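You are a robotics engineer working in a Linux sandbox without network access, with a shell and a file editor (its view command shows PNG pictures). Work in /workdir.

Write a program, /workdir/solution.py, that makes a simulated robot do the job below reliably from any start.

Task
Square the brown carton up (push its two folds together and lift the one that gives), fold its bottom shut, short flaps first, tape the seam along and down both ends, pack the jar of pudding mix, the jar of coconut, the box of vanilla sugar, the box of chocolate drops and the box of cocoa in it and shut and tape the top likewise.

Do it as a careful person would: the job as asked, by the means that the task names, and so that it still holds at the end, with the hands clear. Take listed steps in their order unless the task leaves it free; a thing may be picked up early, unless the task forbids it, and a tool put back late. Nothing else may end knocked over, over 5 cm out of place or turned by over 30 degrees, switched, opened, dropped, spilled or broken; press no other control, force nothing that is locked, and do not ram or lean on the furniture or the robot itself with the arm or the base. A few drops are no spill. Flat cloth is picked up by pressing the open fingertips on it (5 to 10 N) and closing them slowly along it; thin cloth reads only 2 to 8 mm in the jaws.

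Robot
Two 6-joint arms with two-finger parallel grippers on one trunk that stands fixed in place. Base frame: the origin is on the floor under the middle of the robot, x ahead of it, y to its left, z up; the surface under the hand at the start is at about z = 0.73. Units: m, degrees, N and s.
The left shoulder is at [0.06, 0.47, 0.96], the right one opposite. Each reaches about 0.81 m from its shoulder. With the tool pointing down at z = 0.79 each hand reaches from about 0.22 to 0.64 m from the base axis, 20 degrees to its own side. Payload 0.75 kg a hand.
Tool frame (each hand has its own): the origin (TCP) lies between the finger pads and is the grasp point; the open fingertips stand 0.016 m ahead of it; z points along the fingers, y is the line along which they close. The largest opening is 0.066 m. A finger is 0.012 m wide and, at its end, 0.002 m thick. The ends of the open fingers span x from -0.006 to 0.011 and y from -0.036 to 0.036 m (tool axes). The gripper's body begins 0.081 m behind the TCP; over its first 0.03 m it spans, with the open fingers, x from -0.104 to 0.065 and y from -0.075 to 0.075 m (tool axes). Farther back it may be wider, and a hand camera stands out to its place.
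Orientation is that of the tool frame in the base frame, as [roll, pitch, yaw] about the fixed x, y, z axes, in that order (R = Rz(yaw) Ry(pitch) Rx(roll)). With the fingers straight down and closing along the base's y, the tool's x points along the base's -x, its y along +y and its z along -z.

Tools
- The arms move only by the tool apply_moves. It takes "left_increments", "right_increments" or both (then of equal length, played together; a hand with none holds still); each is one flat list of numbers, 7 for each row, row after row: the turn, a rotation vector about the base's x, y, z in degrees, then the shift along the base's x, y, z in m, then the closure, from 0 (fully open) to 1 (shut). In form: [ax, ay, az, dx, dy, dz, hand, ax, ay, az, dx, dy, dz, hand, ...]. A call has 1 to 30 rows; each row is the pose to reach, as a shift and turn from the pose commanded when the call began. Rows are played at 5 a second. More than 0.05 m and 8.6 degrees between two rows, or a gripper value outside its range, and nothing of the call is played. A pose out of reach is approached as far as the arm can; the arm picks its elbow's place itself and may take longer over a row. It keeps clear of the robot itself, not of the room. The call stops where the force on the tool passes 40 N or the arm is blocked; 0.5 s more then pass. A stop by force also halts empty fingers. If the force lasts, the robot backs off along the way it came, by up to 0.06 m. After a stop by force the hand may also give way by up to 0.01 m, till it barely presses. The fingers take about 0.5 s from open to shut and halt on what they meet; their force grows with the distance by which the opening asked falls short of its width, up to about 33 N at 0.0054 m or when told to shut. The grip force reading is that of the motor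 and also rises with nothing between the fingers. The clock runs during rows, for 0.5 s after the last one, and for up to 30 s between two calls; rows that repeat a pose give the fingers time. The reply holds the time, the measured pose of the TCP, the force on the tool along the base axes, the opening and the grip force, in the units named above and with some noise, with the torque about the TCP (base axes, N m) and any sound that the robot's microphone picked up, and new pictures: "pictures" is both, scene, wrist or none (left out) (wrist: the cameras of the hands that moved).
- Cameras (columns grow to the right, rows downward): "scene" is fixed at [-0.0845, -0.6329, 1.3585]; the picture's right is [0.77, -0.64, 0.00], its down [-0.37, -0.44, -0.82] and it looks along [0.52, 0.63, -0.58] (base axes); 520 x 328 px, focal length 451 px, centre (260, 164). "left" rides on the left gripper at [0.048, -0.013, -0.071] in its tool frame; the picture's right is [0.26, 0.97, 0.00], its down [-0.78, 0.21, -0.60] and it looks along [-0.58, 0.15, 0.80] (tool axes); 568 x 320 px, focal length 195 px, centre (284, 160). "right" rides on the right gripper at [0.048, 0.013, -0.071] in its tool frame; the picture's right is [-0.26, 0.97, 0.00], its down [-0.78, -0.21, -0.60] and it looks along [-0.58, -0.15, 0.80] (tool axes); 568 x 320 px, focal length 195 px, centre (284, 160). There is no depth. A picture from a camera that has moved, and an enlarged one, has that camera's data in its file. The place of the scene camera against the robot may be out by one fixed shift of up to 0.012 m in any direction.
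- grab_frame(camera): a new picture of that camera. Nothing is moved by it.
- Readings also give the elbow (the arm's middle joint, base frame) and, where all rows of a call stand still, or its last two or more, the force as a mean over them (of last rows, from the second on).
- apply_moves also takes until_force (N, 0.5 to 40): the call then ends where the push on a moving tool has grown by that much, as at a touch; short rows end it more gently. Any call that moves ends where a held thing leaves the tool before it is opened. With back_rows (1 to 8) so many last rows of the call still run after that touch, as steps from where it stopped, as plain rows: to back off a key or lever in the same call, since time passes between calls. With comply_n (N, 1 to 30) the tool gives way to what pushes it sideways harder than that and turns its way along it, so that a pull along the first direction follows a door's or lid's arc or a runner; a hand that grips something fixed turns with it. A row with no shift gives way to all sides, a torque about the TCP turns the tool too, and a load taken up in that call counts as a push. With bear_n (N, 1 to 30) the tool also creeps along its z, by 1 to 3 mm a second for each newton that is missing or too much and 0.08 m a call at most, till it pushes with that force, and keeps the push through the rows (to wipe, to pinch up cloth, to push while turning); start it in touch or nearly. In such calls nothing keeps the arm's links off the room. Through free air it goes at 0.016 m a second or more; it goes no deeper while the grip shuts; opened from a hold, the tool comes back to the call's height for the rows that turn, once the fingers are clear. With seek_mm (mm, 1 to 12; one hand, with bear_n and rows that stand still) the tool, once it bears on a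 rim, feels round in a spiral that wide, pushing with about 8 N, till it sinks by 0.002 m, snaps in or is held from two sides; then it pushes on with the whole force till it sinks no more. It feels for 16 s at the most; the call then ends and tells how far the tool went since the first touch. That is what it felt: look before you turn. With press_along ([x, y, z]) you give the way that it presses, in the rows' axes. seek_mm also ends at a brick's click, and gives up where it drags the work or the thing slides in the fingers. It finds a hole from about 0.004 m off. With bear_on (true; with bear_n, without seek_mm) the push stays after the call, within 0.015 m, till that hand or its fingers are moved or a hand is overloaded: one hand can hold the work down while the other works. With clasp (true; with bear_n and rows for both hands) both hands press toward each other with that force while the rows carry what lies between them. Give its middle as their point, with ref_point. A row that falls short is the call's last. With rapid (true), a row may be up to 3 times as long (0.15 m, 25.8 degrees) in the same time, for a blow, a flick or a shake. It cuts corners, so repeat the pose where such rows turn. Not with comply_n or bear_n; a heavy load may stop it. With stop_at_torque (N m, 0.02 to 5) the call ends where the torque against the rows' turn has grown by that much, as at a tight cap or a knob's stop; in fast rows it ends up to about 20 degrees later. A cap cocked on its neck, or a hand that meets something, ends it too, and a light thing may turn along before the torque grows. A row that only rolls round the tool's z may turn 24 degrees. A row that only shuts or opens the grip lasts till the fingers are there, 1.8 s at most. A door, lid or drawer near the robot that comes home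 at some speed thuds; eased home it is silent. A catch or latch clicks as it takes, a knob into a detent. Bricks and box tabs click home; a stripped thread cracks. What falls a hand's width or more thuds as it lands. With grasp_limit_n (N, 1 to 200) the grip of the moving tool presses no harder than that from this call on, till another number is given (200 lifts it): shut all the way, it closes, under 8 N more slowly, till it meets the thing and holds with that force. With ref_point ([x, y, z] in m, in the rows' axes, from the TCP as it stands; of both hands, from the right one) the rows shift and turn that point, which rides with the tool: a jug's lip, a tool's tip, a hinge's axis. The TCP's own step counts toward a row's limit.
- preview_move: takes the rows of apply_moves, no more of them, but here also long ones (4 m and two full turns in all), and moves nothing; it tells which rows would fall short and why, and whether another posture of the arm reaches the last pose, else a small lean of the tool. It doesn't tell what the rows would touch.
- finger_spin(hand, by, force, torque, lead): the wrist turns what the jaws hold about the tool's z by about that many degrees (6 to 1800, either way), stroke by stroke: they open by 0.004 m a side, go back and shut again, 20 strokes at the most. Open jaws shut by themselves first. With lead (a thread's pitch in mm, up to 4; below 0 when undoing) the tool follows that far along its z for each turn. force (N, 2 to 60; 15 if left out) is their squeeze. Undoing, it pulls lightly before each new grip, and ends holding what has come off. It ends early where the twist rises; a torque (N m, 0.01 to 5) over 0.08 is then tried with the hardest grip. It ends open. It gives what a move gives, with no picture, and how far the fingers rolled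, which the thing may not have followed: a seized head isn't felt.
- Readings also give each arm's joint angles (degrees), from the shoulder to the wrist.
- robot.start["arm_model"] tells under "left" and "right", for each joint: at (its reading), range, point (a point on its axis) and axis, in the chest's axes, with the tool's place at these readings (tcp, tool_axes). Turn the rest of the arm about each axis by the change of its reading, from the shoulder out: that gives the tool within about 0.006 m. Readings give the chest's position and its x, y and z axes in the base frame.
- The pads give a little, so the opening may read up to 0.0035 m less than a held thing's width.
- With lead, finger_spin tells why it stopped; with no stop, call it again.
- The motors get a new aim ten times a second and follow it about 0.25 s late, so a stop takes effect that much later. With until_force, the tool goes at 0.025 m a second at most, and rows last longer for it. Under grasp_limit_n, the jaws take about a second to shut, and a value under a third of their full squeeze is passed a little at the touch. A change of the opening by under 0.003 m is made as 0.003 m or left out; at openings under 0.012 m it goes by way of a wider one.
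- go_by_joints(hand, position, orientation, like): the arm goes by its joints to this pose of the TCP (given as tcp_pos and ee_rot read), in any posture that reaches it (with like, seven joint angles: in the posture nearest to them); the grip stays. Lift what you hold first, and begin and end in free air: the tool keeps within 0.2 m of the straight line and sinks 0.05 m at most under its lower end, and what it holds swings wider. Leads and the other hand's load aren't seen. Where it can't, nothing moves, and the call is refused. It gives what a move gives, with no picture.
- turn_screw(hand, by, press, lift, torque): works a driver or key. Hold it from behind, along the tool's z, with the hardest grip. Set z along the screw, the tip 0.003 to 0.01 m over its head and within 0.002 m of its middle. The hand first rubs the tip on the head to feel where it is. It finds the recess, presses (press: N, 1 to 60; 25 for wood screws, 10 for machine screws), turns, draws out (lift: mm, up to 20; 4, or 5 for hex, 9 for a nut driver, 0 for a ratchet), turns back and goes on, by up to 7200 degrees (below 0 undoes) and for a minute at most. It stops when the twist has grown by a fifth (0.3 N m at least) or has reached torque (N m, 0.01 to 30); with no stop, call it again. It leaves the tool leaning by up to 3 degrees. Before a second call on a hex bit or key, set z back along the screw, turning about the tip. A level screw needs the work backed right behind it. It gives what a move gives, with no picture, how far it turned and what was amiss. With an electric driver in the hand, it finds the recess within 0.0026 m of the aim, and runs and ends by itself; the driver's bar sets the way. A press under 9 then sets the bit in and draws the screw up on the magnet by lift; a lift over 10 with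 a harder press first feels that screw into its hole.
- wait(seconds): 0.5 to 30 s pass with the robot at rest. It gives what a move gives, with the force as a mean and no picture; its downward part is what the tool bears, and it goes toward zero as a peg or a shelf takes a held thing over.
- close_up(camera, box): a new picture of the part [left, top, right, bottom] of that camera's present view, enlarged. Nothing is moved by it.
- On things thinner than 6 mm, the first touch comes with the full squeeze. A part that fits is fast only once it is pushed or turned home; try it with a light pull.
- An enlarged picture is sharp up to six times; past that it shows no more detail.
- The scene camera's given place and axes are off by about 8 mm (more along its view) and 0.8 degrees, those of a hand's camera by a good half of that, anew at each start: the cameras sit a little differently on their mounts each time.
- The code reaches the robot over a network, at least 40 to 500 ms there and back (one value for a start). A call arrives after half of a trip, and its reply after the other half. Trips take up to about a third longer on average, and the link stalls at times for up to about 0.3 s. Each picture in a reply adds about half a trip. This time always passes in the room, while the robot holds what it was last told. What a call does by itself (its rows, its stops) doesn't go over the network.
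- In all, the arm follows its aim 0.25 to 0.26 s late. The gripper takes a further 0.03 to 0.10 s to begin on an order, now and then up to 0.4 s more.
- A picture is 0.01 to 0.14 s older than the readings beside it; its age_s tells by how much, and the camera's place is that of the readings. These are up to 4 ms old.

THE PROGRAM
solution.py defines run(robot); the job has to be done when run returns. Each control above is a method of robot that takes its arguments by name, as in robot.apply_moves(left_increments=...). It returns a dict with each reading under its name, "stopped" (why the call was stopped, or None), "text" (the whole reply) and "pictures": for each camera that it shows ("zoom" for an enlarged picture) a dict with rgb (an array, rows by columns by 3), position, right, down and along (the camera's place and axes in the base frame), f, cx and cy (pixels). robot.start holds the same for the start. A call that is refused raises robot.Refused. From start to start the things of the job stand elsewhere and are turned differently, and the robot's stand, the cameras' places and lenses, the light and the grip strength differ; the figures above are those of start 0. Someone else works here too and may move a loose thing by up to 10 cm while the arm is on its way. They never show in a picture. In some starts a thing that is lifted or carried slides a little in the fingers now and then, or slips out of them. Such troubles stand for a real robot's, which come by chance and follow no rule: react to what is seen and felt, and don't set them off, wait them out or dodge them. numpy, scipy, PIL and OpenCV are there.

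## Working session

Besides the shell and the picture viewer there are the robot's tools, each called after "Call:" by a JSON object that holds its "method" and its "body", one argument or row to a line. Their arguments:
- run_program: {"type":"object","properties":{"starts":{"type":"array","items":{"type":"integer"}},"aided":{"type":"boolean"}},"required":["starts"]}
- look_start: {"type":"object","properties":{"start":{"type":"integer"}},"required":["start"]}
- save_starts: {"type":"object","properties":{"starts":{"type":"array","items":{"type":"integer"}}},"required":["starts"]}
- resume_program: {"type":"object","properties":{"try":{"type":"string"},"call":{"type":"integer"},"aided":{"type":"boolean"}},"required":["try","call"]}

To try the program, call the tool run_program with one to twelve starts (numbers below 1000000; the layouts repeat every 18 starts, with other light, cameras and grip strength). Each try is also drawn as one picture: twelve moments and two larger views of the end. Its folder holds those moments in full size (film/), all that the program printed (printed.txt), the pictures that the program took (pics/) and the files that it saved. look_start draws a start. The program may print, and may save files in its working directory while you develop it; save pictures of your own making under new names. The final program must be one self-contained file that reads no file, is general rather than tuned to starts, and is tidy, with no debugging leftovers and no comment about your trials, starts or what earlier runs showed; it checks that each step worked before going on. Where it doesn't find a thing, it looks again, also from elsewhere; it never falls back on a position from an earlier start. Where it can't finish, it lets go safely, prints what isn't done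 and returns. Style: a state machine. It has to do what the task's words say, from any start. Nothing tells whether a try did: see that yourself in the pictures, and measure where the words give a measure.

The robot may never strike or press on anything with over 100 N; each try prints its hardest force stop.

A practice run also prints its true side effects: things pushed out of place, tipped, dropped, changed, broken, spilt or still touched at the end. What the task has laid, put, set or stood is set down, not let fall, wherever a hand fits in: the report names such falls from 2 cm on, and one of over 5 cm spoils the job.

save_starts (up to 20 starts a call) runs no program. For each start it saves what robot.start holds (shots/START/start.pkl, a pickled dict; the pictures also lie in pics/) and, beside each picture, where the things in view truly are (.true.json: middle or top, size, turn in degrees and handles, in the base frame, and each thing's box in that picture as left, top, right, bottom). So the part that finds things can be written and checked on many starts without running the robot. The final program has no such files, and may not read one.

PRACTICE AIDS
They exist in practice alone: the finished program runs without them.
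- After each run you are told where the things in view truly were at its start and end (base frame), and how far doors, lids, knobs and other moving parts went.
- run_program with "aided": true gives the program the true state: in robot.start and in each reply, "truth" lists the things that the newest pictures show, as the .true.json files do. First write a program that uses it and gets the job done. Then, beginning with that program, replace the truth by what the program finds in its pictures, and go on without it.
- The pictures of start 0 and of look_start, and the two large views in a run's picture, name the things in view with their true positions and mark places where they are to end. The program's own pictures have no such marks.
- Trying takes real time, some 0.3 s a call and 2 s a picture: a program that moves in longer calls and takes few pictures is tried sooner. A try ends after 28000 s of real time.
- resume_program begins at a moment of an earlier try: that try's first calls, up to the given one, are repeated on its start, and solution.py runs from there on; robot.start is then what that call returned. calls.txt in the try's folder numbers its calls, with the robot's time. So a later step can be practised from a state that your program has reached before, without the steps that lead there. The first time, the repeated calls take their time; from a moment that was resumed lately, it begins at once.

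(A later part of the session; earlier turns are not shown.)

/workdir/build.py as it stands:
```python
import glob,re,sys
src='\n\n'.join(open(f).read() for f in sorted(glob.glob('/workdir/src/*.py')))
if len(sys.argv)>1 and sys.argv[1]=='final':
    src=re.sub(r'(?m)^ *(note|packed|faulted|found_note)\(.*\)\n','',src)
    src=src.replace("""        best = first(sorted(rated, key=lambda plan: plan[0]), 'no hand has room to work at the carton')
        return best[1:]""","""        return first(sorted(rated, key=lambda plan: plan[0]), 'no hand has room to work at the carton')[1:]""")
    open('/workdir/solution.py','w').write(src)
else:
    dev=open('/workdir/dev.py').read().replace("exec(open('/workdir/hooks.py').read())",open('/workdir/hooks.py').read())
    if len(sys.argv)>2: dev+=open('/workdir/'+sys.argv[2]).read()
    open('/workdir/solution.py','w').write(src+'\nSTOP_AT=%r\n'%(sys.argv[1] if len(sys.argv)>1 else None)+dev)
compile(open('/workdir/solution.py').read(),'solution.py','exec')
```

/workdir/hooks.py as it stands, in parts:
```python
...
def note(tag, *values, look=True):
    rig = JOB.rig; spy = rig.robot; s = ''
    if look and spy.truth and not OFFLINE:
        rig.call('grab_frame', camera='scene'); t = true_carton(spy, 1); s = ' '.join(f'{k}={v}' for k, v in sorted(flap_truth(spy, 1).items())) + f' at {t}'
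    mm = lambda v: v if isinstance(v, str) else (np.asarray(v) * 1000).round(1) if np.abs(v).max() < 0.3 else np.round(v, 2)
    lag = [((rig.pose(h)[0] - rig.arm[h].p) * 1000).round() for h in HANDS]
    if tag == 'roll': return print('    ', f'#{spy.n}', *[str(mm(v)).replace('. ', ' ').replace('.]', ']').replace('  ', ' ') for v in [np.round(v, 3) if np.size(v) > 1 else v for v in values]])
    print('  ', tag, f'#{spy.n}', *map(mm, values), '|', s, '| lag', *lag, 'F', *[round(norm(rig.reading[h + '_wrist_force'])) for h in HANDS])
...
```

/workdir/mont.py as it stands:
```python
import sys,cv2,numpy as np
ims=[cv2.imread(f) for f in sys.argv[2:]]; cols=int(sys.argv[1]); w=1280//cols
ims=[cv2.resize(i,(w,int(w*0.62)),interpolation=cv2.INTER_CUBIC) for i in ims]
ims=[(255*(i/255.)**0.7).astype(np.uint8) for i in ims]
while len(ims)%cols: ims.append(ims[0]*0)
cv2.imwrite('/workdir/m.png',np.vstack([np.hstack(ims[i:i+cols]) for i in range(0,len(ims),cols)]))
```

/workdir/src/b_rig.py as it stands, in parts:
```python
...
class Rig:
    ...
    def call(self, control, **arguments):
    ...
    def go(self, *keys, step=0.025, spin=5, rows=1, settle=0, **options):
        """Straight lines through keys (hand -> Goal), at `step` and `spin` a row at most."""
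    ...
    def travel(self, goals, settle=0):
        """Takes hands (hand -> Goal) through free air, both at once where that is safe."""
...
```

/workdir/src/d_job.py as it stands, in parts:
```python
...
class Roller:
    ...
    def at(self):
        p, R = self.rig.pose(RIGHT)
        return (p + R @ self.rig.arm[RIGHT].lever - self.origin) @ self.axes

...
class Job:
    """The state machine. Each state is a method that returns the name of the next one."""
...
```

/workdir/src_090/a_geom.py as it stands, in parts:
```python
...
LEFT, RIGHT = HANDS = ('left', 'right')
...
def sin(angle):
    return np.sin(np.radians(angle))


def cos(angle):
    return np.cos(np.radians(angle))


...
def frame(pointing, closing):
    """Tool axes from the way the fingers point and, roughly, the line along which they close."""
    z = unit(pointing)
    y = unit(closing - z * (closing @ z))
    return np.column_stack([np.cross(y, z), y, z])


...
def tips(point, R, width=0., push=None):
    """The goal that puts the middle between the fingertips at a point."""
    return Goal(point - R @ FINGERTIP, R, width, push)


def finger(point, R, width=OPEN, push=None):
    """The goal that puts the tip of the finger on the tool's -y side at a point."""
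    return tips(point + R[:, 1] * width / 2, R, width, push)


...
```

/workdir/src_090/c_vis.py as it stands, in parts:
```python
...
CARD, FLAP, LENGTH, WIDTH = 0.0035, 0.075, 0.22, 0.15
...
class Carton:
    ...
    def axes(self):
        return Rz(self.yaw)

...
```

```bash
cd /workdir; p=runs/096_start183/pics; python mont.py 3 $p/152_scene.png $p/171_scene.png $p/188_scene.png $p/202_scene.png $p/216_scene.png $p/230_scene.png $p/243_scene.png $p/172_left.png $p/173_right.png; cat hooks.py | head -80; cat dev.py | head -60
```

```text
def resumed(job):
    if job.state is None: job.state = RESUME_AS
    for t, fresh in zip(job.goods + [job.gun], goods() + [tape_gun()]): 
        vars(t).setdefault('fall', None)
        if t.place is None and job.carton: a, n, yaw = SLOTS[t.name][:3]; t.place = np.r_[job.carton.at(a, n, 0)[:2], job.carton.yaw + yaw]
def found_note(job, thing, views, fits):
    spy = job.rig.robot; best = {}
    for q, way, x in fits:
        k = tuple(np.round(np.array(way.size) * 1000).astype(int).tolist())
        if q > best.get(k, (-1,))[0]: best[k] = q, x
    t = spy.truth.get(thing.name) or {}
    print('   finds', f'#{spy.n}', thing.name, '; '.join(f'{k} {q:.2f} {x[:2]} {x[2]:.0f}' for k, (q, x) in best.items()), '| true', t.get('centre'), t.get('yaw'), t.get('tilt'))
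    pickle.dump((bare_views(views), thing, dict(t), job.carton, job.goods), open(f'f{spy.n}.pkl', 'wb'))
def flap_truth(spy, fresh=6):
    o = {}
    for k, t in spy.truth.items():
        if 'now' in t and 'carton' in k and t['at'] > spy.n - fresh:
            w = k.split()[2:]
            if w[1] == 'wall': o['w'] = round(180 - t['now'], 1) if w[0] == 'back' else t['now']
            elif abs(t['now']) > 0.3: o[w[0][0] + w[1][0].upper()] = t['now']
    return o
def true_carton(spy, fresh=6):
    th = flap_truth(spy, 999).get('w', 2.)
    d = np.array([0, -cos(th), sin(th)]); n = np.array([0, sin(th), cos(th)]); h = Z * CARD; V = Y * 0.11; A = []; B = []
    M = {'front': (h / 2, -Z, 0.0505), 'back': (h * 1.5 + 0.15 * d, Z, 0.0505), 'left': (h + V + 0.075 * d + 0.00175 * n, n, 0.047), 'right': (h - V + 0.075 * d - 0.00175 * n, -n, 0.047)}
    for k, t in spy.truth.items():
        if 'now' in t and 'carton' in k and t['at'] > spy.n - fresh:
            w = k.split()[2:]; c, n, e = M[w[0]]
            if w[1] == 'wall': A.append(c); B.append(t['centre']); continue
            sg = 1 if w[1] == 'top' else -1
            A += [c + sg * e * X, c + sg * (e + 0.0375 * cos(t['now'])) * X - n * 0.0375 * sin(t['now'])]; B += [t['pivot'], t['centre']]
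    if len(A) < 5: return None
    A = np.array(A); B = np.array(B); G = Rotation.align_vectors(B - B.mean(0), A - A.mean(0))[0].as_matrix(); C = B.mean(0) - G @ A.mean(0)
    if abs(G[2, 0]) < 0.7: return np.r_[C[:2], heading(G[:, 0]), np.degrees(np.arccos(min(1, G[2, 2])))]
    mid = C + G @ (M['front'][0] + M['back'][0]) / 2
    return np.r_[mid[:2], (heading(G[:, 1]) - 45) % 180 + 45, np.degrees(np.arccos(min(1, abs(G[2, 0]))))]
def note(tag, *values, look=True):
    rig = JOB.rig; spy = rig.robot; s = ''
    if look and spy.truth and not OFFLINE:
        rig.call('grab_frame', camera='scene'); t = true_carton(spy, 1); s = ' '.join(f'{k}={v}' for k, v in sorted(flap_truth(spy, 1).items())) + f' at {t}'
    mm = lambda v: v if isinstance(v, str) else (np.asarray(v) * 1000).round(1) if np.abs(v).max() < 0.3 else np.round(v, 2)
    lag = [((rig.pose(h)[0] - rig.arm[h].p) * 1000).round() for h in HANDS]
    if tag == 'roll': return print('    ', f'#{spy.n}', *[str(mm(v)).replace('. ', ' ').replace('.]', ']').replace('  ', ' ') for v in [np.round(v, 3) if np.size(v) > 1 else v for v in values]])
    print('  ', tag, f'#{spy.n}', *map(mm, values), '|', s, '| lag', *lag, 'F', *[round(norm(rig.reading[h + '_wrist_force'])) for h in HANDS])
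OFFLINE = False
def thing_error(spy, t):
    c = [v for k, v in spy.truth.items() if ('jar' if 'jar' in t.name else t.name.split()[-1]) in k]
    if not c or t.place is None: return 'unknown  '
    v = min(c, key=lambda v: norm(v['centre'][:2] - t.place[:2]))
    return f"{((t.place[:2] - v['centre'][:2]) * 1000).round()} {0 if 'jar' in t.name else wrap(t.place[2] - v['yaw'], 180):.1f} tilt {v['tilt']}"
_fit = fit; LAST = []
def fit(views, model, x, spread, colour, reaches):
    f = _fit(views, model, x, spread, colour, reaches); LAST.append(f)
    if len(x) > 20: print('calibration quality', round(f.quality, 2), 'L', f.x[3:9].round(1), (f.x[9:12]*1000).round(), 'R', f.x[15:21].round(1), (f.x[21:24]*1000).round())
    return f
def bare_views(views):
    for v in views: v.scores = {}; vars(v).pop('colours', None)
    return views
_find = Job.find_things
def find_things(job, views):
    pickle.dump((bare_views(views), job.carton, job.sight.errors, job.rig.robot.truth, job.rig.robot.log), open('survey.pkl', 'wb')); _find(job, views)
Job.find_things = find_things
_measure = Carton.measure
def measure(c, views, *more):
    LAST.clear(); was = c.numbers.copy(); good = _measure(c, views, *more); f = max(LAST, key=lambda f: f.quality); spread = None; spy = JOB.rig.robot; t = true_carton(spy, 3) if spy.truth else None
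    print('   measured', f'#{spy.n}', c.rest, f"q {f.quality:.2f}{"" if good else "NO"}/{len(LAST)}", c.numbers[:2], c.numbers[2:].round(), *(() if t is None else ('err', ((f.x[:3] - t[:3]) * [1000, 1000, 1]).round(1), ' '.join(f'{k}={v}' for k, v in sorted(flap_truth(spy, 3).items())))))
    pickle.dump((bare_views(views), c.rest, was, spread, f), open(f'm{spy.n}{"" if good else "x"}.pkl', 'wb'))
    return good
Carton.measure = measure
_sees = Job.sees
def sees(job, thing, views):
    LAST.clear(); was = thing.place; good = _sees(job, thing, views); spy = job.rig.robot
    print('   sees', f'#{spy.n}', thing.name, good, f'q {LAST[0].quality:.2f}/{len(LAST)} moved', ((thing.place - was) * [1000, 1000, 1]).round(), 'err', thing_error(spy, thing))
    if len(LAST) > 1: pickle.dump((bare_views(views), thing, was), open(f's{spy.n}.pkl', 'wb'))
    return good
Job.sees = sees
_travel = Rig.travel
def travel(rig, goals, settle=0):
    _travel(rig, goals, 0)
    for h in goals: a = rig.arm[h]; rig.robot.log.append((h, a.q.copy(), rig.joints(h) - a.q, a.way.copy(), rig.reading[h + '_wrist_force']))
# ================= development hooks
import os, pickle, sys, time, types
np.set_printoptions(precision=3, suppress=True, linewidth=200)
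_m = types.ModuleType('solmod'); sys.modules['solmod'] = _m
for _k, _v in list(globals().items()):
    if isinstance(_v, type) and _v.__module__ == Job.__module__: _v.__module__ = 'solmod'; setattr(_m, _k, _v)
class Spy:
    def __init__(s, robot): s.r = robot; s.n = 0; s.start = robot.start; s.Refused = robot.Refused; s.truth = {}; s.last = robot.start; s.note(robot.start); s.log = []
    def note(s, r):
        for t in r.get('truth') or []: s.truth[t['name']] = dict(t, at=s.n)
    def __getattr__(s, k):
        f = getattr(s.r, k)
        def g(**a):
            s.n += 1; r = f(**a); s.last = {**s.last, **r}; s.note(r)
            if r.get('stopped'): print('   STOP call', s.n, r['stopped'][:200])
            for l in r['text'].split('\n'):
                if 'as far as the arm can' in l and k != 'preview_move': print('   SHORT call', s.n, l[-400:])
            return r
        return g
def key(r): return np.r_[r['clock'] / 5, r['left_joint angles'], r['right_joint angles']]
def save(job):
    spy = job.rig.robot; job.rig.wait(0.5); job.rig.robot = None; rd = job.rig.reading; job.rig.reading = {}
    pickle.dump((job, spy.n, spy.truth), open('/workdir/ck/' + '_'.join('%.1f' % v for v in key(spy.last)) + '.ck', 'wb')); job.rig.robot = spy; job.rig.reading = rd
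def nearest(r):
    fs = [f for f in os.listdir('/workdir/ck') if f.endswith('.ck')]; d = [np.abs(np.array(f[:-3].split('_'), float) - key(r)) for f in fs]
    d = [e.max() + e[0] + e.sum() / 5 for e in d]; print('checkpoint distance', np.sort(d)[:2], 'clock', r['clock'])
    return '/workdir/ck/' + fs[int(np.argmin(d))]
exec(open('/workdir/hooks.py').read())
def run(robot):
    import traceback
    out = sys.stdout; sys.stdout = open('log.txt', 'w', buffering=1)
    try: run_(robot)
    except Exception: traceback.print_exc(file=sys.stdout, limit=-4)
    sys.stdout = out
def run_(robot):
    spy = Spy(robot); t0 = time.time()
    if robot.start['clock'] > 0:
        f = nearest(robot.start)
        old, spy.n, truth = pickle.load(open(f, 'rb')); spy.truth = {**truth, **spy.truth}; job = Job(spy)
        for o, n in ((old.rig, job.rig), (old, job)):
            for k, v in vars(n).items(): vars(o).setdefault(k, v)
        job = old; job.rig.robot = spy; job.rig.reading = dict(robot.start); resumed(job)
    else: job = Job(spy)
    global JOB; JOB = job
    if 'experiment' in globals(): experiment(job)
    while job.state and job.state != STOP_AT:
        save(job); s = job.state; print(f'== {s} call {spy.n} t {spy.last["clock"]:.0f} real {time.time()-t0:.0f} cpu {time.process_time():.0f}', flush=True)
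        job.step(); after(job, s)
    save(job); print(f'== END {job.state} call {spy.n} t {spy.last["clock"]:.0f} real {time.time()-t0:.0f} cpu {time.process_time():.0f}')
```

View /workdir/m.png

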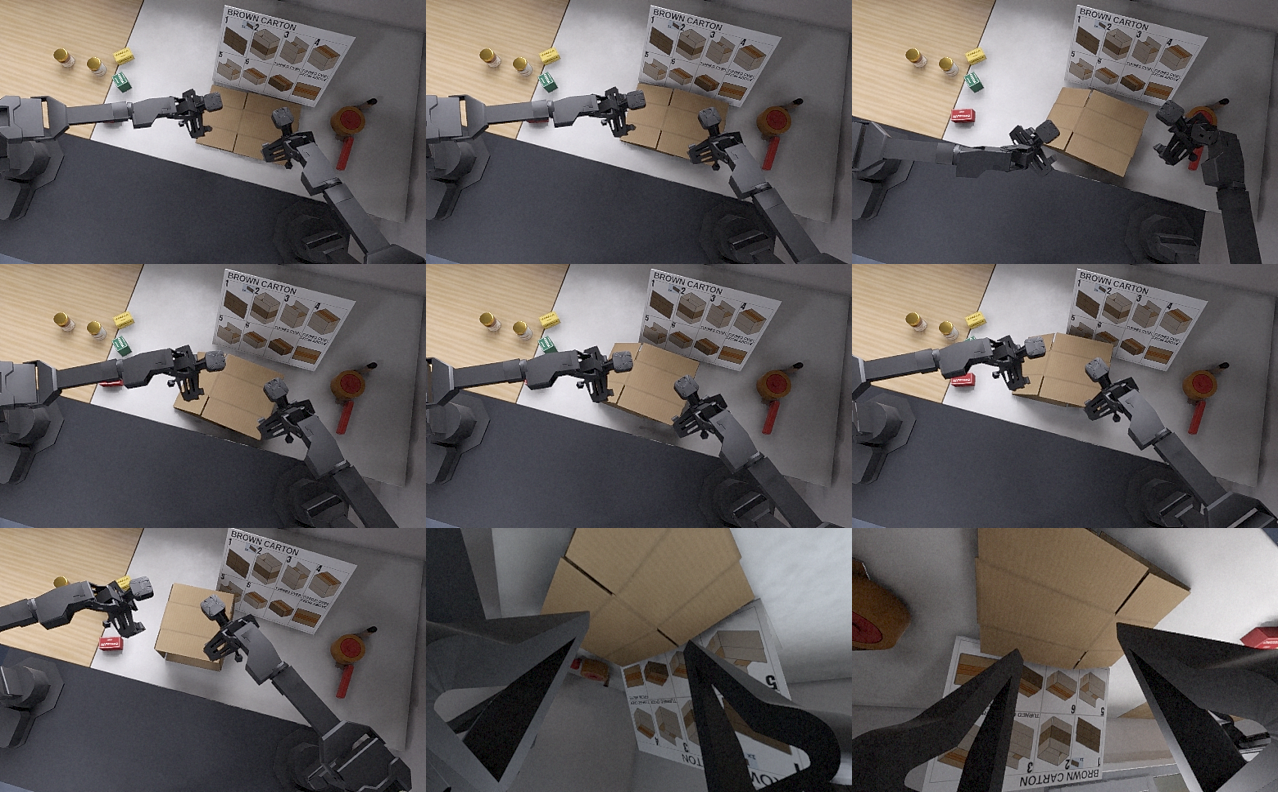

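```bash
cd /workdir; python build.py stand; grep -n "opening_place\|self.nearest" src/d_job.py
```

```text
255:        self.nearest = 0.43 - 0.012 - box_gap(left.balls(q - left.zero, 0), [STAND])
256:        x = short_of_leaflet(np.clip(max(self.edge + 0.16, self.nearest + 0.025), 0.43, 0.47), self.nearest + 0.008,
258:        self.opening_place = np.array([x, y, 0])
507:        nearest = self.nearest + 0.01 * self.tries.get(('pry', 0), 0)
508:        self.opening_place[0] = max(self.opening_place[0], nearest + 0.008)
509:        error = self.opening_place - carton.numbers[:3]
531:        carton.numbers[:3] = self.opening_place
```

Call:
{"method": "run_program", "body": {
  "starts": [183,193],
  "aided": true
}}

```text
start 183: the program ran to its end; ended at 349 s after 188 calls; force stops 0; side effects: none; picture: runs/097_start183/film.png
truly, at the start (base frame, m): brown carton middle [0.294, -0.153, 0.732], turned -88.0 degrees; jar of pudding mix middle [0.489, 0.02, 0.763], turned -91.0 degrees; brown carton inside top [0.25, -0.155, 0.808], turned -88.0 degrees; jar of coconut middle [0.369, 0.117, 0.763], turned -114.0 degrees; box of vanilla sugar middle [0.352, 0.02, 0.748], turned -91.0 degrees; box of chocolate drops middle [0.548, 0.14, 0.749], turned 109.0 degrees; box of cocoa middle [0.339, 0.207, 0.761], turned -154.0 degrees; carton leaflet middle [0.637, -0.24, 0.863], turned -91.0 degrees; brown carton back top flap middle [0.389, -0.299, 0.741], turned to 0.0 degrees (shut 90.0, open 0.0); brown carton back wall middle [0.3, -0.303, 0.741], turned to 178.0 degrees (shut 90.0, open 0.0); brown carton front top flap middle [0.383, -0.149, 0.732], turned to 0.0 degrees (shut 90.0, open 0.0); brown carton left top flap middle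 [0.378, -0.114, 0.738], turned to 0.0 degrees (shut 90.0, open 0.0); brown carton back bottom flap middle [0.211, -0.306, 0.741], turned to 0.0 degrees (shut 90.0, open 0.0); brown carton left wall middle [0.293, -0.118, 0.738], turned to 2.0 degrees (shut 90.0, open 0.0); red tape gun middle [0.465, -0.576, 0.759], turned -8.0 degrees; brown carton left bottom flap middle [0.208, -0.121, 0.738], turned to 0.0 degrees (shut 90.0, open 0.0)
truly, at the end (base frame, m): brown carton middle [0.409, -0.152, 0.732], turned -94.0 degrees; jar of pudding mix middle [0.571, 0.487, 0.763], turned -43.0 degrees; jar of coconut middle [0.468, 0.424, 0.763], turned -72.0 degrees; box of vanilla sugar middle [0.289, 0.306, 0.748], turned -69.0 degrees; box of chocolate drops middle [0.468, 0.563, 0.749], turned 156.0 degrees; brown carton back bottom flap middle [0.321, -0.138, 0.885], turned to 0.3 degrees (shut 90.0, open 0.0); brown carton back wall middle [0.41, -0.145, 0.885], turned to 87.4 degrees (shut 90.0, open 0.0); brown carton right bottom flap middle [0.316, -0.253, 0.808], turned to 0.6 degrees (shut 90.0, open 0.0); brown carton left bottom flap middle [0.334, -0.03, 0.809], turned to -0.4 degrees (shut 90.0, open 0.0); brown carton left wall middle [0.418, -0.037, 0.809], turned to 92.6 degrees (shut 90.0, open 0.0); brown carton right wall middle [0.401, -0.26, 0.809], turned to 92.6 degrees (shut 90.0, open 0.0); brown carton back top flap middle [0.498, -0.152, 0.885], turned to 0.0 degrees (shut 90.0, open 0.0); brown carton left top flap middle [0.503, -0.043, 0.809], turned to -0.6 degrees (shut 90.0, open 0.0); brown carton right top flap middle [0.485, -0.266, 0.808], turned to 0.9 degrees (shut 90.0, open 0.0); brown carton front bottom flap middle [0.321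, -0.145, 0.732], turned to 0.1 degrees (shut 90.0, open 0.0); carton leaflet middle [0.642, -0.241, 0.863], turned -92.0 degrees
truly, parts that move: brown carton back top flap turns from 90 (shut) to 0 (open) degrees: 0 at the start, 0 to 0 on the way, 0 at the end; brown carton back wall turns from 90 (shut) to 0 (open) degrees: 178 at the start, 45 to 178 on the way, 87.4 at the end; brown carton front top flap turns from 90 (shut) to 0 (open) degrees: 0 at the start, 0 to 1.2 on the way, 0 at the end; brown carton left top flap turns from 90 (shut) to 0 (open) degrees: 0 at the start, -0.7 to 0 on the way, -0.6 at the end; brown carton back bottom flap turns from 90 (shut) to 0 (open) degrees: 0 at the start, -3.4 to 0.3 on the way, 0.3 at the end; brown carton left wall turns from 90 (shut) to 0 (open) degrees: 2 at the start, 2 to 135 on the way, 92.6 at the end; brown carton left bottom flap turns from 90 (shut) to 0 (open) degrees: 0 at the start, -7.1 to 0.5 on the way, -0.4 at the end; brown carton front bottom flap turns from 90 (shut) to 0 (open) degrees: 0 at the start, -2.6 to 0.1 on the way, 0.1 at the end

start 193: the program ran to its end; ended at 448 s after 250 calls; force stops 0; side effects: none; picture: runs/097_start193/film.png
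truly, at the start (base frame, m): brown carton middle [0.357, -0.221, 0.732], turned -65.0 degrees; jar of pudding mix middle [0.447, 0.21, 0.763], turned 8.0 degrees; brown carton inside top [0.316, -0.24, 0.808], turned -65.0 degrees; jar of coconut middle [0.365, 0.203, 0.763], turned 172.0 degrees; box of vanilla sugar middle [0.324, -0.023, 0.748], turned 168.0 degrees; box of chocolate drops middle [0.446, 0.015, 0.749], turned 99.0 degrees; box of cocoa middle [0.564, 0.204, 0.761], turned -123.0 degrees; brown carton left wall middle [0.342, -0.189, 0.738], turned to 2.0 degrees (shut 90.0, open 0.0); brown carton back wall middle [0.42, -0.357, 0.741], turned to 178.0 degrees (shut 90.0, open 0.0); brown carton left bottom flap middle [0.265, -0.225, 0.738], turned to 0.0 degrees (shut 90.0, open 0.0); brown carton left top flap middle [0.419, -0.154, 0.738], turned to 0.0 degrees (shut 90.0, open 0.0); brown carton front bottom flap middle [0.276, -0.259, 0.732], turned to 0.0 degrees (shut 90.0, open 0.0); brown carton front top flap middle [0.437, -0.184, 0.732], turned to 0.0 degrees (shut 90.0, open 0.0); brown carton back bottom flap middle [0.339, -0.395, 0.741], turned to 0.0 degrees (shut 90.0, open 0.0); brown carton back top flap middle [0.501, -0.32, 0.741], turned to 0.0 degrees (shut 90.0, open 0.0)
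truly, at the end (base frame, m): brown carton middle [0.423, -0.148, 0.732], turned -90.0 degrees; jar of pudding mix middle [0.46, 0.444, 0.763], turned 38.0 degrees; jar of coconut middle [0.441, 0.322, 0.763], turned -169.0 degrees; box of vanilla sugar middle [0.321, 0.303, 0.748], turned -163.0 degrees; box of chocolate drops middle [0.541, 0.364, 0.749], turned 136.0 degrees; box of cocoa middle [0.459, 0.585, 0.761], turned -81.0 degrees; brown carton back bottom flap middle [0.334, -0.142, 0.885], turned to 0.6 degrees (shut 90.0, open 0.0); brown carton back wall middle [0.423, -0.141, 0.885], turned to 87.3 degrees (shut 90.0, open 0.0); brown carton right bottom flap middle [0.339, -0.257, 0.808], turned to 0.3 degrees (shut 90.0, open 0.0); brown carton left bottom flap middle [0.338, -0.034, 0.809], turned to -0.2 degrees (shut 90.0, open 0.0); brown carton left wall middle [0.422, -0.033, 0.809], turned to 92.7 degrees (shut 90.0, open 0.0); brown carton right wall middle [0.424, -0.257, 0.809], turned to 92.7 degrees (shut 90.0, open 0.0); brown carton back top flap middle [0.512, -0.141, 0.885], turned to 0.0 degrees (shut 90.0, open 0.0); brown carton left top flap middle [0.507, -0.032, 0.809], turned to -0.5 degrees (shut 90.0, open 0.0); brown carton right top flap middle [0.509, -0.256, 0.808], turned to 0.8 degrees (shut 90.0, open 0.0); brown carton front bottom flap middle [0.334, -0.149, 0.732], turned to 0.1 degrees (shut 90.0, open 0.0)
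truly, parts that move: brown carton left wall turns from 90 (shut) to 0 (open) degrees: 2 at the start, 2 to 135 on the way, 92.7 at the end; brown carton back wall turns from 90 (shut) to 0 (open) degrees: 178 at the start, 45 to 178 on the way, 87.3 at the end; brown carton left bottom flap turns from 90 (shut) to 0 (open) degrees: 0 at the start, -8.9 to 0.5 on the way, -0.2 at the end; brown carton left top flap turns from 90 (shut) to 0 (open) degrees: 0 at the start, -0.6 to 0 on the way, -0.5 at the end; brown carton front bottom flap turns from 90 (shut) to 0 (open) degrees: 0 at the start, -1.8 to 0.1 on the way, 0.1 at the end; brown carton front top flap turns from 90 (shut) to 0 (open) degrees: 0 at the start, 0 to 1.3 on the way, 1.1 at the end; brown carton back bottom flap turns from 90 (shut) to 0 (open) degrees: 0 at the start, -3.5 to 0.7 on the way, 0.6 at the end; brown carton back top flap turns from 90 (shut) to 0 (open) degrees: 0 at the start, 0 to 0 on the way, 0 at the end
```

```bash
cd /workdir; grep -A60 "== position" runs/097_start183/log.txt | cut -c1-230 | head -60; echo ======; grep -A30 "== squeeze" runs/097_start193/log.txt | cut -c1-230 | head; sed -n 238,275p src/d_job.py
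```

```text
== position call 122 t 215 real 275 cpu 15
   measured #126 lying q 0.78/1 [ 0.294 -0.161] [1. 3.] err [-0.3 -8.4 -0.8] w=2.0
   slid #132 12.7 |  | lag [-1.  3. -1.] [-6.  2. -0.] F 7 25
== position call 134 t 239 real 305 cpu 16
   measured #138 lying q 0.76/1 [ 0.406 -0.148] [-4.  4.] err [-0.3 -8.8 -1. ] w=2.0
   slid #144 12.5 |  | lag [-1.  1. -1.] [-3.  1.  0.] F 8 10
== position call 146 t 257 real 323 cpu 16
   measured #150 lying q 0.75/1 [ 0.409 -0.151] [-4.  3.] err [ 0.2 -8.9 -1.1] w=2.0
== pry call 151 t 263 real 329 cpu 16
   over #157 [-130.4   -5.6    5.1] 0.4 |  | lag [-0. -1. -1.] [ 0. -1.  2.] F 13 29
   pin #160 [-119.5   -4.2    2.7] | w=2.0 at [ 0.413 -0.143 -3.985  0.114] | lag [ 0.  1. -0.] [ 0. -0.  2.] F 23 5
   lifted #162 | bB=-3.4 fB=-2.5 fT=1.0 lB=0.5 lT=-0.7 rB=7.0 w=42.9 at [ 0.418 -0.121 -2.627 16.903] | lag [ 0.  1. -0.] [-1. -2. -3.] F 25 17
== judge_opening call 167 t 294 real 363 cpu 16
   measured #171 lying q 0.68/4 [ 0.411 -0.142] [-5. 16.] err [ 0.4 -9.7 -1. ] fT=1.2 lB=-0.4 lT=-0.7 w=14.6
== squeeze call 172 t 299 real 369 cpu 17
   bend #180 123 125.5 | lB=-0.4 lT=-0.7 rB=0.6 rT=0.9 w=131.5 at [ 0.422 -0.15  -4.89   5.135] | lag [ 11.  22. -15.] [10. -8. 16.] F 21 29
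== judge_opening call 183 t 344 real 424 cpu 17
   measured #187 lying q 0.71/1 [ 0.411 -0.159] [-5. 93.] err [ 1.5 -7.6 -0.8] lB=-0.4 lT=-0.6 rB=0.6 rT=0.9 w=92.6
== END stand call 188 t 349 real 432 cpu 17
======
== squeeze call 224 t 391 real 478 cpu 17
   bend #232 123 112.6 | bB=0.6 lT=-0.6 rT=0.8 w=130.1 at [ 0.426 -0.152  0.924  0.037] | lag [-0.  1. -0.] [1. 3. 4.] F 16 12
   bend #234 125 110.5 | bB=0.6 lT=-0.5 rT=0.8 w=131.7 at [ 0.426 -0.152  0.587  0.346] | lag [ 1.  2. -0.] [2. 1. 4.] F 14 16
   bend #236 127 108.0 | bB=0.6 lT=-0.5 rT=0.8 w=134.3 at [ 0.427 -0.153  0.389  1.273] | lag [ 3.  5. -0.] [3. 0. 5.] F 14 16
   bend #238 129 107.2 | bB=0.6 lT=-0.5 rT=0.8 w=135.0 at [ 0.429 -0.152  0.446  1.402] | lag [ 5.  6. -0.] [ 4. -2.  7.] F 14 22
   bend #240 131 107.2 | bB=0.6 lT=-0.5 rT=0.8 w=135.0 at [ 0.429 -0.151  0.499  1.32 ] | lag [ 5.  7. -1.] [ 5. -3. 11.] F 14 25
   bend #242 133 107.0 | bB=0.6 lT=-0.5 rT=0.8 w=135.0 at [ 0.431 -0.149  0.545  1.234] | lag [ 7. 10. -1.] [ 7. -4. 14.] F 14 30
== judge_opening call 245 t 443 real 563 cpu 18
   measured #249 lying q 0.97/1 [ 0.43 -0.15] [ 0. 93.] err [ 6.4 -1.8 -0.2] bB=0.6 lT=-0.5 rT=0.8 w=92.7
== END stand call 250 t 448 real 574 cpu 18
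            **{thing.name: thing.box() for thing in self.goods + [self.gun]}}
        self.bare = Chart(views, 'bare', 0, WORK_AREA)

    def choose_places(self):
        """Where the carton is opened, where it is shut and taped, and where it is packed."""
        bare, behind = self.bare, [self.rig.obstacles['leaflet']]
        ahead, rows = bare.xy[0, :, 0], np.median(bare.share[np.abs(bare.xy[:, 0, 1] + 0.2) < 0.4], axis=0)
        self.edge = ahead[(ahead < 0.34) & (rows < 0.4)].max(initial=0.12)
        y = max(-0.15, self.gun.place[1] + 0.4)

        def short_of_leaflet(most, least, balls):
            free = [x for x in np.arange(most, least, -0.01) if box_gap(np.array(balls) + [x, y, TABLE, 0], behind) > 0.015]
            return max(free, default=least)

        # The hand that pins the carton has to keep off the robot's stand, as judged by the read joint angles.
        left, (pin, _) = self.rig.arm[LEFT], self.pinning(Carton('lying', [0.43, y, 0, 2]))
        q = joints_for(LEFT, *pin(-0.134, 0)[LEFT][:2])
        self.nearest = 0.43 - 0.012 - box_gap(left.balls(q - left.zero, 0), [STAND])
        x = short_of_leaflet(np.clip(max(self.edge + 0.16, self.nearest + 0.025), 0.43, 0.47), self.nearest + 0.008,
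                             [[0.125, v, 0.005, 0] for v in np.arange(-0.26, 0.12, 0.04)])
        self.opening_place = np.array([x, y, 0])
        y = -0.13
        x = short_of_leaflet(np.clip(self.edge + 0.135, 0.41, 0.455), 0.4, [[0.135, 0.01, 0.01, 0], [0.17, -0.1, 0.16, 0.055]])
        self.folding_place, self.work_place = np.array([x, y, 105]), np.array([x, y, 150])
        x = np.clip(self.edge + 0.13, 0.37, 0.45)
        self.packing_place = np.array([x, SHOULDER[LEFT][1] - np.sqrt(0.54 ** 2 - (x - SHOULDER[LEFT][0]) ** 2), 140])

    def viewpoint(self, hand, target, distance, other, swing=0, dips=(50, 38, 62, 28, 74)):
        """A goal in free air from which a hand's camera sees a target."""
        options = itertools.product((0, 0.06, 0.12, 0.2), (0, 20, -20, 40, -40, 70, -70, 100, -100), dips)
        for more, aside, dip in sorted(options, key=lambda option: abs(option[1]) > 40):
            goal = gaze(hand, target, heading(target - SHOULDER[hand]) + swing + aside, dip, distance + more)
            q = joints_for(hand, goal.p, goal.R)
            if easy(q) and q[2] > 40 and self.rig.room(hand, q, other) > 0.04:
                return goal
        raise Trouble(f'the {hand} hand finds no place to look from')

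    def inspect(self):
```

```bash
cd /workdir; cat > exp_sq.py <<'E'

def squeeze(self):
    rig, carton = self.rig, self.carton
    opened, v = carton.numbers[3], carton.axes[:, 1]
    def stop(y, z):
        return {LEFT: tips(carton.at(0, y, z), frame(-v * cos(52) - Z * sin(52), v))}
    def astride(angle, inward=0., lower=0.):
        y = -0.11 - WIDTH * cos(angle) - CARD * sin(angle) + 0.02 / np.tan(np.radians(max(angle, 72)))
        return {RIGHT: finger(carton.at(0, y + inward, WIDTH * sin(angle) - 0.013 - lower), frame(v * cos(72) - Z * sin(72), v))}
    def both(angle):
        return {**stop(*np.array([0.111, -0.003]) + np.multiply([0.06, 0.04], np.interp(angle, [92, 110], [0, 1]))),
                **astride(angle, np.interp(angle, [15, 30, 90, 110], [0.005, 0.012, 0.006, 0]), np.interp(angle, [60, 90], [0, 0.014]))}
    rig.travel({**stop(0.13, 0.06), **astride(opened, -0.022, -0.06)}, settle=1)
    rig.go({**stop(0.125, 0.002), **astride(opened, -0.022)}, step=0.015)
    rig.go(both(opened), step=0.006)
    note('start', opened)
    rig.go(*map(both, np.arange(opened + 3, 76, 3)))
    for angle in range(78, 124, 3):
        rig.go(both(angle))
        note('sq', angle, rig.reading['left_wrist_force'], rig.reading['right_wrist_force'])
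        if angle in (87, 96, 105, 114): rig.call('grab_frame', camera='left')
    return 'stand'
Job.squeeze = squeeze
E
python build.py stand exp_sq.py; sed -n 170,175p runs/097_start183/calls.txt; grep -n "def tips" -A14 src/a_geom.py; grep -n "def hand_balls" -A28 src/a_geom.py
```

```text
170 297.0 s grab_frame
171 297.2 s grab_frame
172 298.8 s wait
173 301.5 s apply_moves
174 302.3 s apply_moves
175 304.0 s apply_moves
262:def tips(point, R, width=0., push=None):
263-    """The goal that puts the middle between the fingertips at a point."""
264-    return Goal(point - R @ FINGERTIP, R, width, push)
265-
266-
267-def finger(point, R, width=OPEN, push=None):
268-    """The goal that puts the tip of the finger on the tool's -y side at a point."""
269-    return tips(point + R[:, 1] * width / 2, R, width, push)
270-
271-
272-def shifted(goal, shift):
273-    return goal._replace(p=goal.p + shift)
234:def hand_balls(width_mm):
235-    """The gripper as balls in its tool frame."""
236-    balls = []
237-    for z in np.arange(0.012, -0.08, -0.008):
238-        thick = min(0.002 + (0.016 - z) * 0.4, 0.036)
239-        balls += [[0.003, side * (width_mm / 1000 + thick) / 2, z, max(thick / 2, 0.005)] for side in (-1, 1)]
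240-    balls += [[x, y, -0.096, 0.017] for x in (-0.012, 0.012) for y in np.linspace(-0.06, 0.06, 7)]
241-    balls += [[x, y, z, 0.02] for y in (-0.008, 0.008)
242-              for x, z in ((-0.05, -0.115), (-0.068, -0.105), (-0.087, -0.105), (-0.08, -0.125))]
243-    balls += [[x, y, z, 0.018] for y in (-0.013, 0.013) for x, z in ((0.05, -0.078), (0.04, -0.098))]
244-    return np.array(balls + [[0, 0, z, 0.04] for z in (-0.13, -0.16, -0.2)])
245-
246-
247-def arm_balls(hand, q, width):
248-    arm, along = links(hand, q), np.linspace(0, 1, 8)[1:, None]
249-    bones = np.vstack([arm.wrist + (arm.elbow - arm.wrist) * along,
250-                       arm.elbow + (SHOULDER[hand] - arm.elbow) * along[:-2]])
251-    return np.vstack([moved(hand_balls(round(width * 1000)), arm.p, arm.R), np.c_[bones, np.full(12, 0.04)]])
252-
253-
254-class Goal(NamedTuple):
255-    """Where a hand is to go; what is None stays as it is. `push` is the force it is to exert."""
256-    p: np.ndarray = None
257-    R: np.ndarray = None
258-    width: float = None
259-    push: np.ndarray = None
260-
261-
262-def tips(point, R, width=0., push=None):
```

Call:
{"method": "resume_program", "body": {
  "try": "097_start183",
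  "call": 172,
  "aided": true
}}

```text
start 183: the program ran to its end; ended at 357 s after 72 calls; force stops 1, the hardest at 40 N; side effects: carton right is still touched; carton back is still touched; carton left is still touched; picture: runs/098_start183/film.png
truly, at the start (base frame, m): brown carton middle [0.294, -0.153, 0.732], turned -88.0 degrees; jar of pudding mix middle [0.489, 0.02, 0.763], turned -91.0 degrees; brown carton inside top [0.25, -0.155, 0.808], turned -88.0 degrees; jar of coconut middle [0.369, 0.117, 0.763], turned -114.0 degrees; box of vanilla sugar middle [0.352, 0.02, 0.748], turned -91.0 degrees; box of chocolate drops middle [0.548, 0.14, 0.749], turned 109.0 degrees; box of cocoa middle [0.339, 0.207, 0.761], turned -154.0 degrees; carton leaflet middle [0.637, -0.24, 0.863], turned -91.0 degrees; brown carton back top flap middle [0.389, -0.299, 0.741], turned to 0.0 degrees (shut 90.0, open 0.0); brown carton back wall middle [0.3, -0.303, 0.741], turned to 178.0 degrees (shut 90.0, open 0.0); brown carton front top flap middle [0.383, -0.149, 0.732], turned to 0.0 degrees (shut 90.0, open 0.0); brown carton left top flap middle [0.378, -0.114, 0.738], turned to 0.0 degrees (shut 90.0, open 0.0); brown carton back bottom flap middle [0.211, -0.306, 0.741], turned to 0.0 degrees (shut 90.0, open 0.0); brown carton left wall middle [0.293, -0.118, 0.738], turned to 2.0 degrees (shut 90.0, open 0.0); red tape gun middle [0.465, -0.576, 0.759], turned -8.0 degrees; brown carton left bottom flap middle [0.208, -0.121, 0.738], turned to 0.0 degrees (shut 90.0, open 0.0)
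truly, at the end (base frame, m): jar of pudding mix middle [0.571, 0.487, 0.763], turned -43.0 degrees; brown carton inside top [0.372, -0.135, 0.822], turned -95.0 degrees; jar of coconut middle [0.468, 0.424, 0.763], turned -72.0 degrees; box of vanilla sugar middle [0.289, 0.306, 0.748], turned -69.0 degrees; box of chocolate drops middle [0.468, 0.563, 0.749], turned 156.0 degrees; box of cocoa middle [0.366, 0.327, 0.761], turned -135.0 degrees; brown carton left wall middle [0.431, 0.026, 0.819], turned to 135.0 degrees (shut 90.0, open 0.0); brown carton right wall middle [0.411, -0.194, 0.794], turned to 135.0 degrees (shut 90.0, open 0.0); brown carton back wall middle [0.425, -0.039, 0.868], turned to 45.0 degrees (shut 90.0, open 0.0); brown carton left top flap middle [0.516, 0.019, 0.819], turned to -0.6 degrees (shut 90.0, open 0.0); brown carton left bottom flap middle [0.347, 0.034, 0.819], turned to -0.4 degrees (shut 90.0, open 0.0); brown carton right top flap middle [0.496, -0.202, 0.793], turned to 0.8 degrees (shut 90.0, open 0.0); brown carton back top flap middle [0.514, -0.047, 0.867], turned to 0.0 degrees (shut 90.0, open 0.0); brown carton right bottom flap middle [0.326, -0.186, 0.794], turned to 0.6 degrees (shut 90.0, open 0.0); brown carton back bottom flap middle [0.337, -0.03, 0.867], turned to 0.3 degrees (shut 90.0, open 0.0); brown carton front bottom flap middle [0.328, -0.122, 0.746], turned to 0.2 degrees (shut 90.0, open 0.0)
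truly, parts that move: brown carton back top flap turns from 90 (shut) to 0 (open) degrees: 0 at the start, 0 to 0 on the way, 0 at the end; brown carton back wall turns from 90 (shut) to 0 (open) degrees: 178 at the start, 45 to 178 on the way, 45 at the end; brown carton front top flap turns from 90 (shut) to 0 (open) degrees: 0 at the start, 0 to 1.2 on the way, 0.3 at the end; brown carton left top flap turns from 90 (shut) to 0 (open) degrees: 0 at the start, -0.7 to 0 on the way, -0.6 at the end; brown carton back bottom flap turns from 90 (shut) to 0 (open) degrees: 0 at the start, -3.4 to 0.3 on the way, 0.3 at the end; brown carton left wall turns from 90 (shut) to 0 (open) degrees: 2 at the start, 2 to 135 on the way, 135 at the end; brown carton left bottom flap turns from 90 (shut) to 0 (open) degrees: 0 at the start, -7.1 to 0.5 on the way, -0.4 at the end; brown carton front bottom flap turns from 90 (shut) to 0 (open) degrees: 0 at the start, -2.6 to 0.2 on the way, 0.2 at the end
```

```bash
cd /workdir; cut -c1-250 runs/098_start183/log.txt | sed 's/[lrbf][BT]=[-0-9.]* //g' | head -50; ls runs/098_start183/pics | grep png | tr '\n' ' '
```

```text
checkpoint distance [0.088 5.328] clock 298.8
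== squeeze call 173 t 300 real 1 cpu 1
   start #178 15.74 | w=15.1 at [ 0.414 -0.131 -4.681  7.463] | lag [6. 4. 3.] [-0. -7. -1.] F 28 19
   sq #181 78 [-10.1  17.8  10.6] [-11.5 -11.   11.5] | w=82.2 at [ 0.421 -0.077 -1.499 31.803] | lag [7. 4. 3.] [ 2. -2. 10.] F 23 20
   sq #183 81 [-9.8 16.8 10.8] [-10.2 -10.1  11.6] | w=85.4 at [ 0.421 -0.073 -1.314 32.894] | lag [7. 4. 3.] [ 2. -1. 11.] F 22 18
   sq #185 84 [-9.  17.2 10.9] [-15.7 -14.2  15. ] | w=87.8 at [ 0.422 -0.071 -1.118 33.594] | lag [7. 4. 3.] [ 3. -1. 11.] F 22 26
   sq #187 87 [-10.   17.4   9.2] [-17.3 -20.6  15.1] | w=88.2 at [ 0.424 -0.071 -1.056 34.195] | lag [7. 4. 3.] [ 4. -7. 12.] F 22 31
   sq #190 90 [-10.1  19.8   9.4] [-19.1 -28.7  21.4] | w=88.7 at [ 0.425 -0.071 -0.925 34.169] | lag [7. 4. 3.] [  5. -12.  13.] F 24 41
   STOP call 191 stopped in row 1 (right hand): the force on the tool passed its limit at 40 N (the readings are from after the stop); the commanded pose is now the measured one
squeeze: stopped in row 1 (right hand): the force on the tool passed its limit at 40 N (the readings are from after the stop); the commanded pose is now the measured one
== recover call 192 t 319 real 39 cpu 1
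== judge_opening call 196 t 324 real 47 cpu 1
   measured #200 lying q 0.65/4 [ 0.409 -0.117] [-6. 39.] err [ 1.  -8.8 -0.8] w=38.1
== squeeze call 201 t 328 real 55 cpu 2
   start #206 38.79 | w=39.8 at [ 0.412 -0.107 -5.405  0.126] | lag [4. 5. 3.] [ 2. -9.  2.] F 28 23
   sq #209 78 [-11.7  18.8  12.2] [-10.7 -10.5  11.2] | w=81.9 at [ 0.413 -0.108 -5.745  0.563] | lag [6. 5. 3.] [ 5. -1.  9.] F 25 19
   sq #211 81 [-11.1  19.1  12.6] [-7.9 -9.8 11.8] | w=84.5 at [ 0.413 -0.109 -5.867  0.42 ] | lag [6. 5. 3.] [ 4. -2. 10.] F 25 17
   sq #213 84 [-10.6  18.9  11.4] [-12.  -11.3  12.6] | w=87.6 at [ 0.412 -0.108 -5.862  0.665] | lag [6. 5. 3.] [ 5. -1. 11.] F 24 21
   sq #215 87 [-10.9  20.4  10.8] [-16.5 -21.3  14.2] | w=88.1 at [ 0.414 -0.109 -5.866  0.39 ] | lag [7. 5. 3.] [ 6. -6. 12.] F 26 30
   sq #218 90 [-9.5 19.2 10.2] [-18.3 -28.6  17.5] | w=89.4 at [ 0.416 -0.111 -5.545  0.388] | lag [7. 5. 3.] [  8. -12.  13.] F 24 38
   sq #220 93 [14.2 -3.7 -8.4] [-12.6 -23.   17.4] | w=92.7 at [ 0.417 -0.112 -5.24   0.267] | lag [7. 8. 1.] [  9. -11.  14.] F 17 31
   sq #222 96 [ 14.6  -5.  -11.4] [ -6.9 -14.5  16. ] | w=97.1 at [ 0.416 -0.111 -4.934  0.595] | lag [ 5.  8. -6.] [ 9. -7. 14.] F 19 23
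   sq #225 99 [ 14.3  -7.1 -14.4] [ -6.8 -10.1  13. ] | w=102.4 at [ 0.415 -0.111 -4.276  1.442] | lag [  1.   8. -11.] [ 9. -3. 13.] F 22 18
   sq #227 102 [ 13.8  -7.8 -14.4] [-7.1 -8.2 11.7] | w=106.0 at [ 0.414 -0.111 -4.102  1.646] | lag [ -0.   7. -10.] [ 9. -0. 13.] F 21 16
   sq #229 105 [ 13.6  -8.6 -13. ] [-4.6 -7.5 12.8] | w=108.5 at [ 0.414 -0.111 -4.003  1.147] | lag [-1.  6. -9.] [ 7. -0. 12.] F 21 16
   sq #232 108 [ 12.9  -8.3 -14. ] [-6.8 -9.3 12.5] | w=111.4 at [ 0.414 -0.111 -4.096  1.236] | lag [-1.  5. -9.] [ 7.  0. 12.] F 21 17
   sq #234 111 [ 13.7  -8.4 -14.8] [-6.1 -8.2 11.2] | w=115.4 at [ 0.414 -0.111 -4.146  2.147] | lag [ -2.   6. -11.] [ 7.  1. 13.] F 22 15
   sq #236 114 [ 13.5  -2.8 -14.6] [ -9.7 -12.6  14.1] | w=118.2 at [ 0.415 -0.112 -4.678  2.721] | lag [  2.  10. -11.] [ 8. -1. 14.] F 20 21
   sq #239 117 [ 11.6   2.  -13.6] [-11.8 -18.7  16.3] | w=120.7 at [ 0.416 -0.112 -5.061  3.321] | lag [  5.  14. -11.] [ 8. -3. 15.] F 18 27
   sq #241 120 [ 12.5   5.5 -12.9] [-12.8 -20.7  19.1] | w=124.1 at [ 0.417 -0.114 -5.411  4.077] | lag [  8.  18. -12.] [10. -5. 17.] F 19 31
   sq #243 123 [ 13.4   5.4 -14.1] [-14.1 -25.   16.6] | w=135.0 at [ 0.416 -0.13  -5.378  7.137] | lag [  8.  19. -11.] [10. -9. 12.] F 20 33
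== END stand call 244 t 357 real 132 cpu 2
210_scene.png 213_scene.png 215_scene.png 217_scene.png 219_scene.png 220_left.png 222_scene.png 230_scene.png 231_left.png 232_right.png 238_scene.png 241_scene.png 243_scene.png 245_scene.png 247_scene.png 248_left.png 250_scene.png 252_scene.png 254_scene.png 255_left.png 257_scene.png 259_scene.png 261_scene.png 262_left.png 264_scene.png 266_scene.png 268_scene.png 269_left.png 271_scene.png 273_scene.png 275_scene.png 
```

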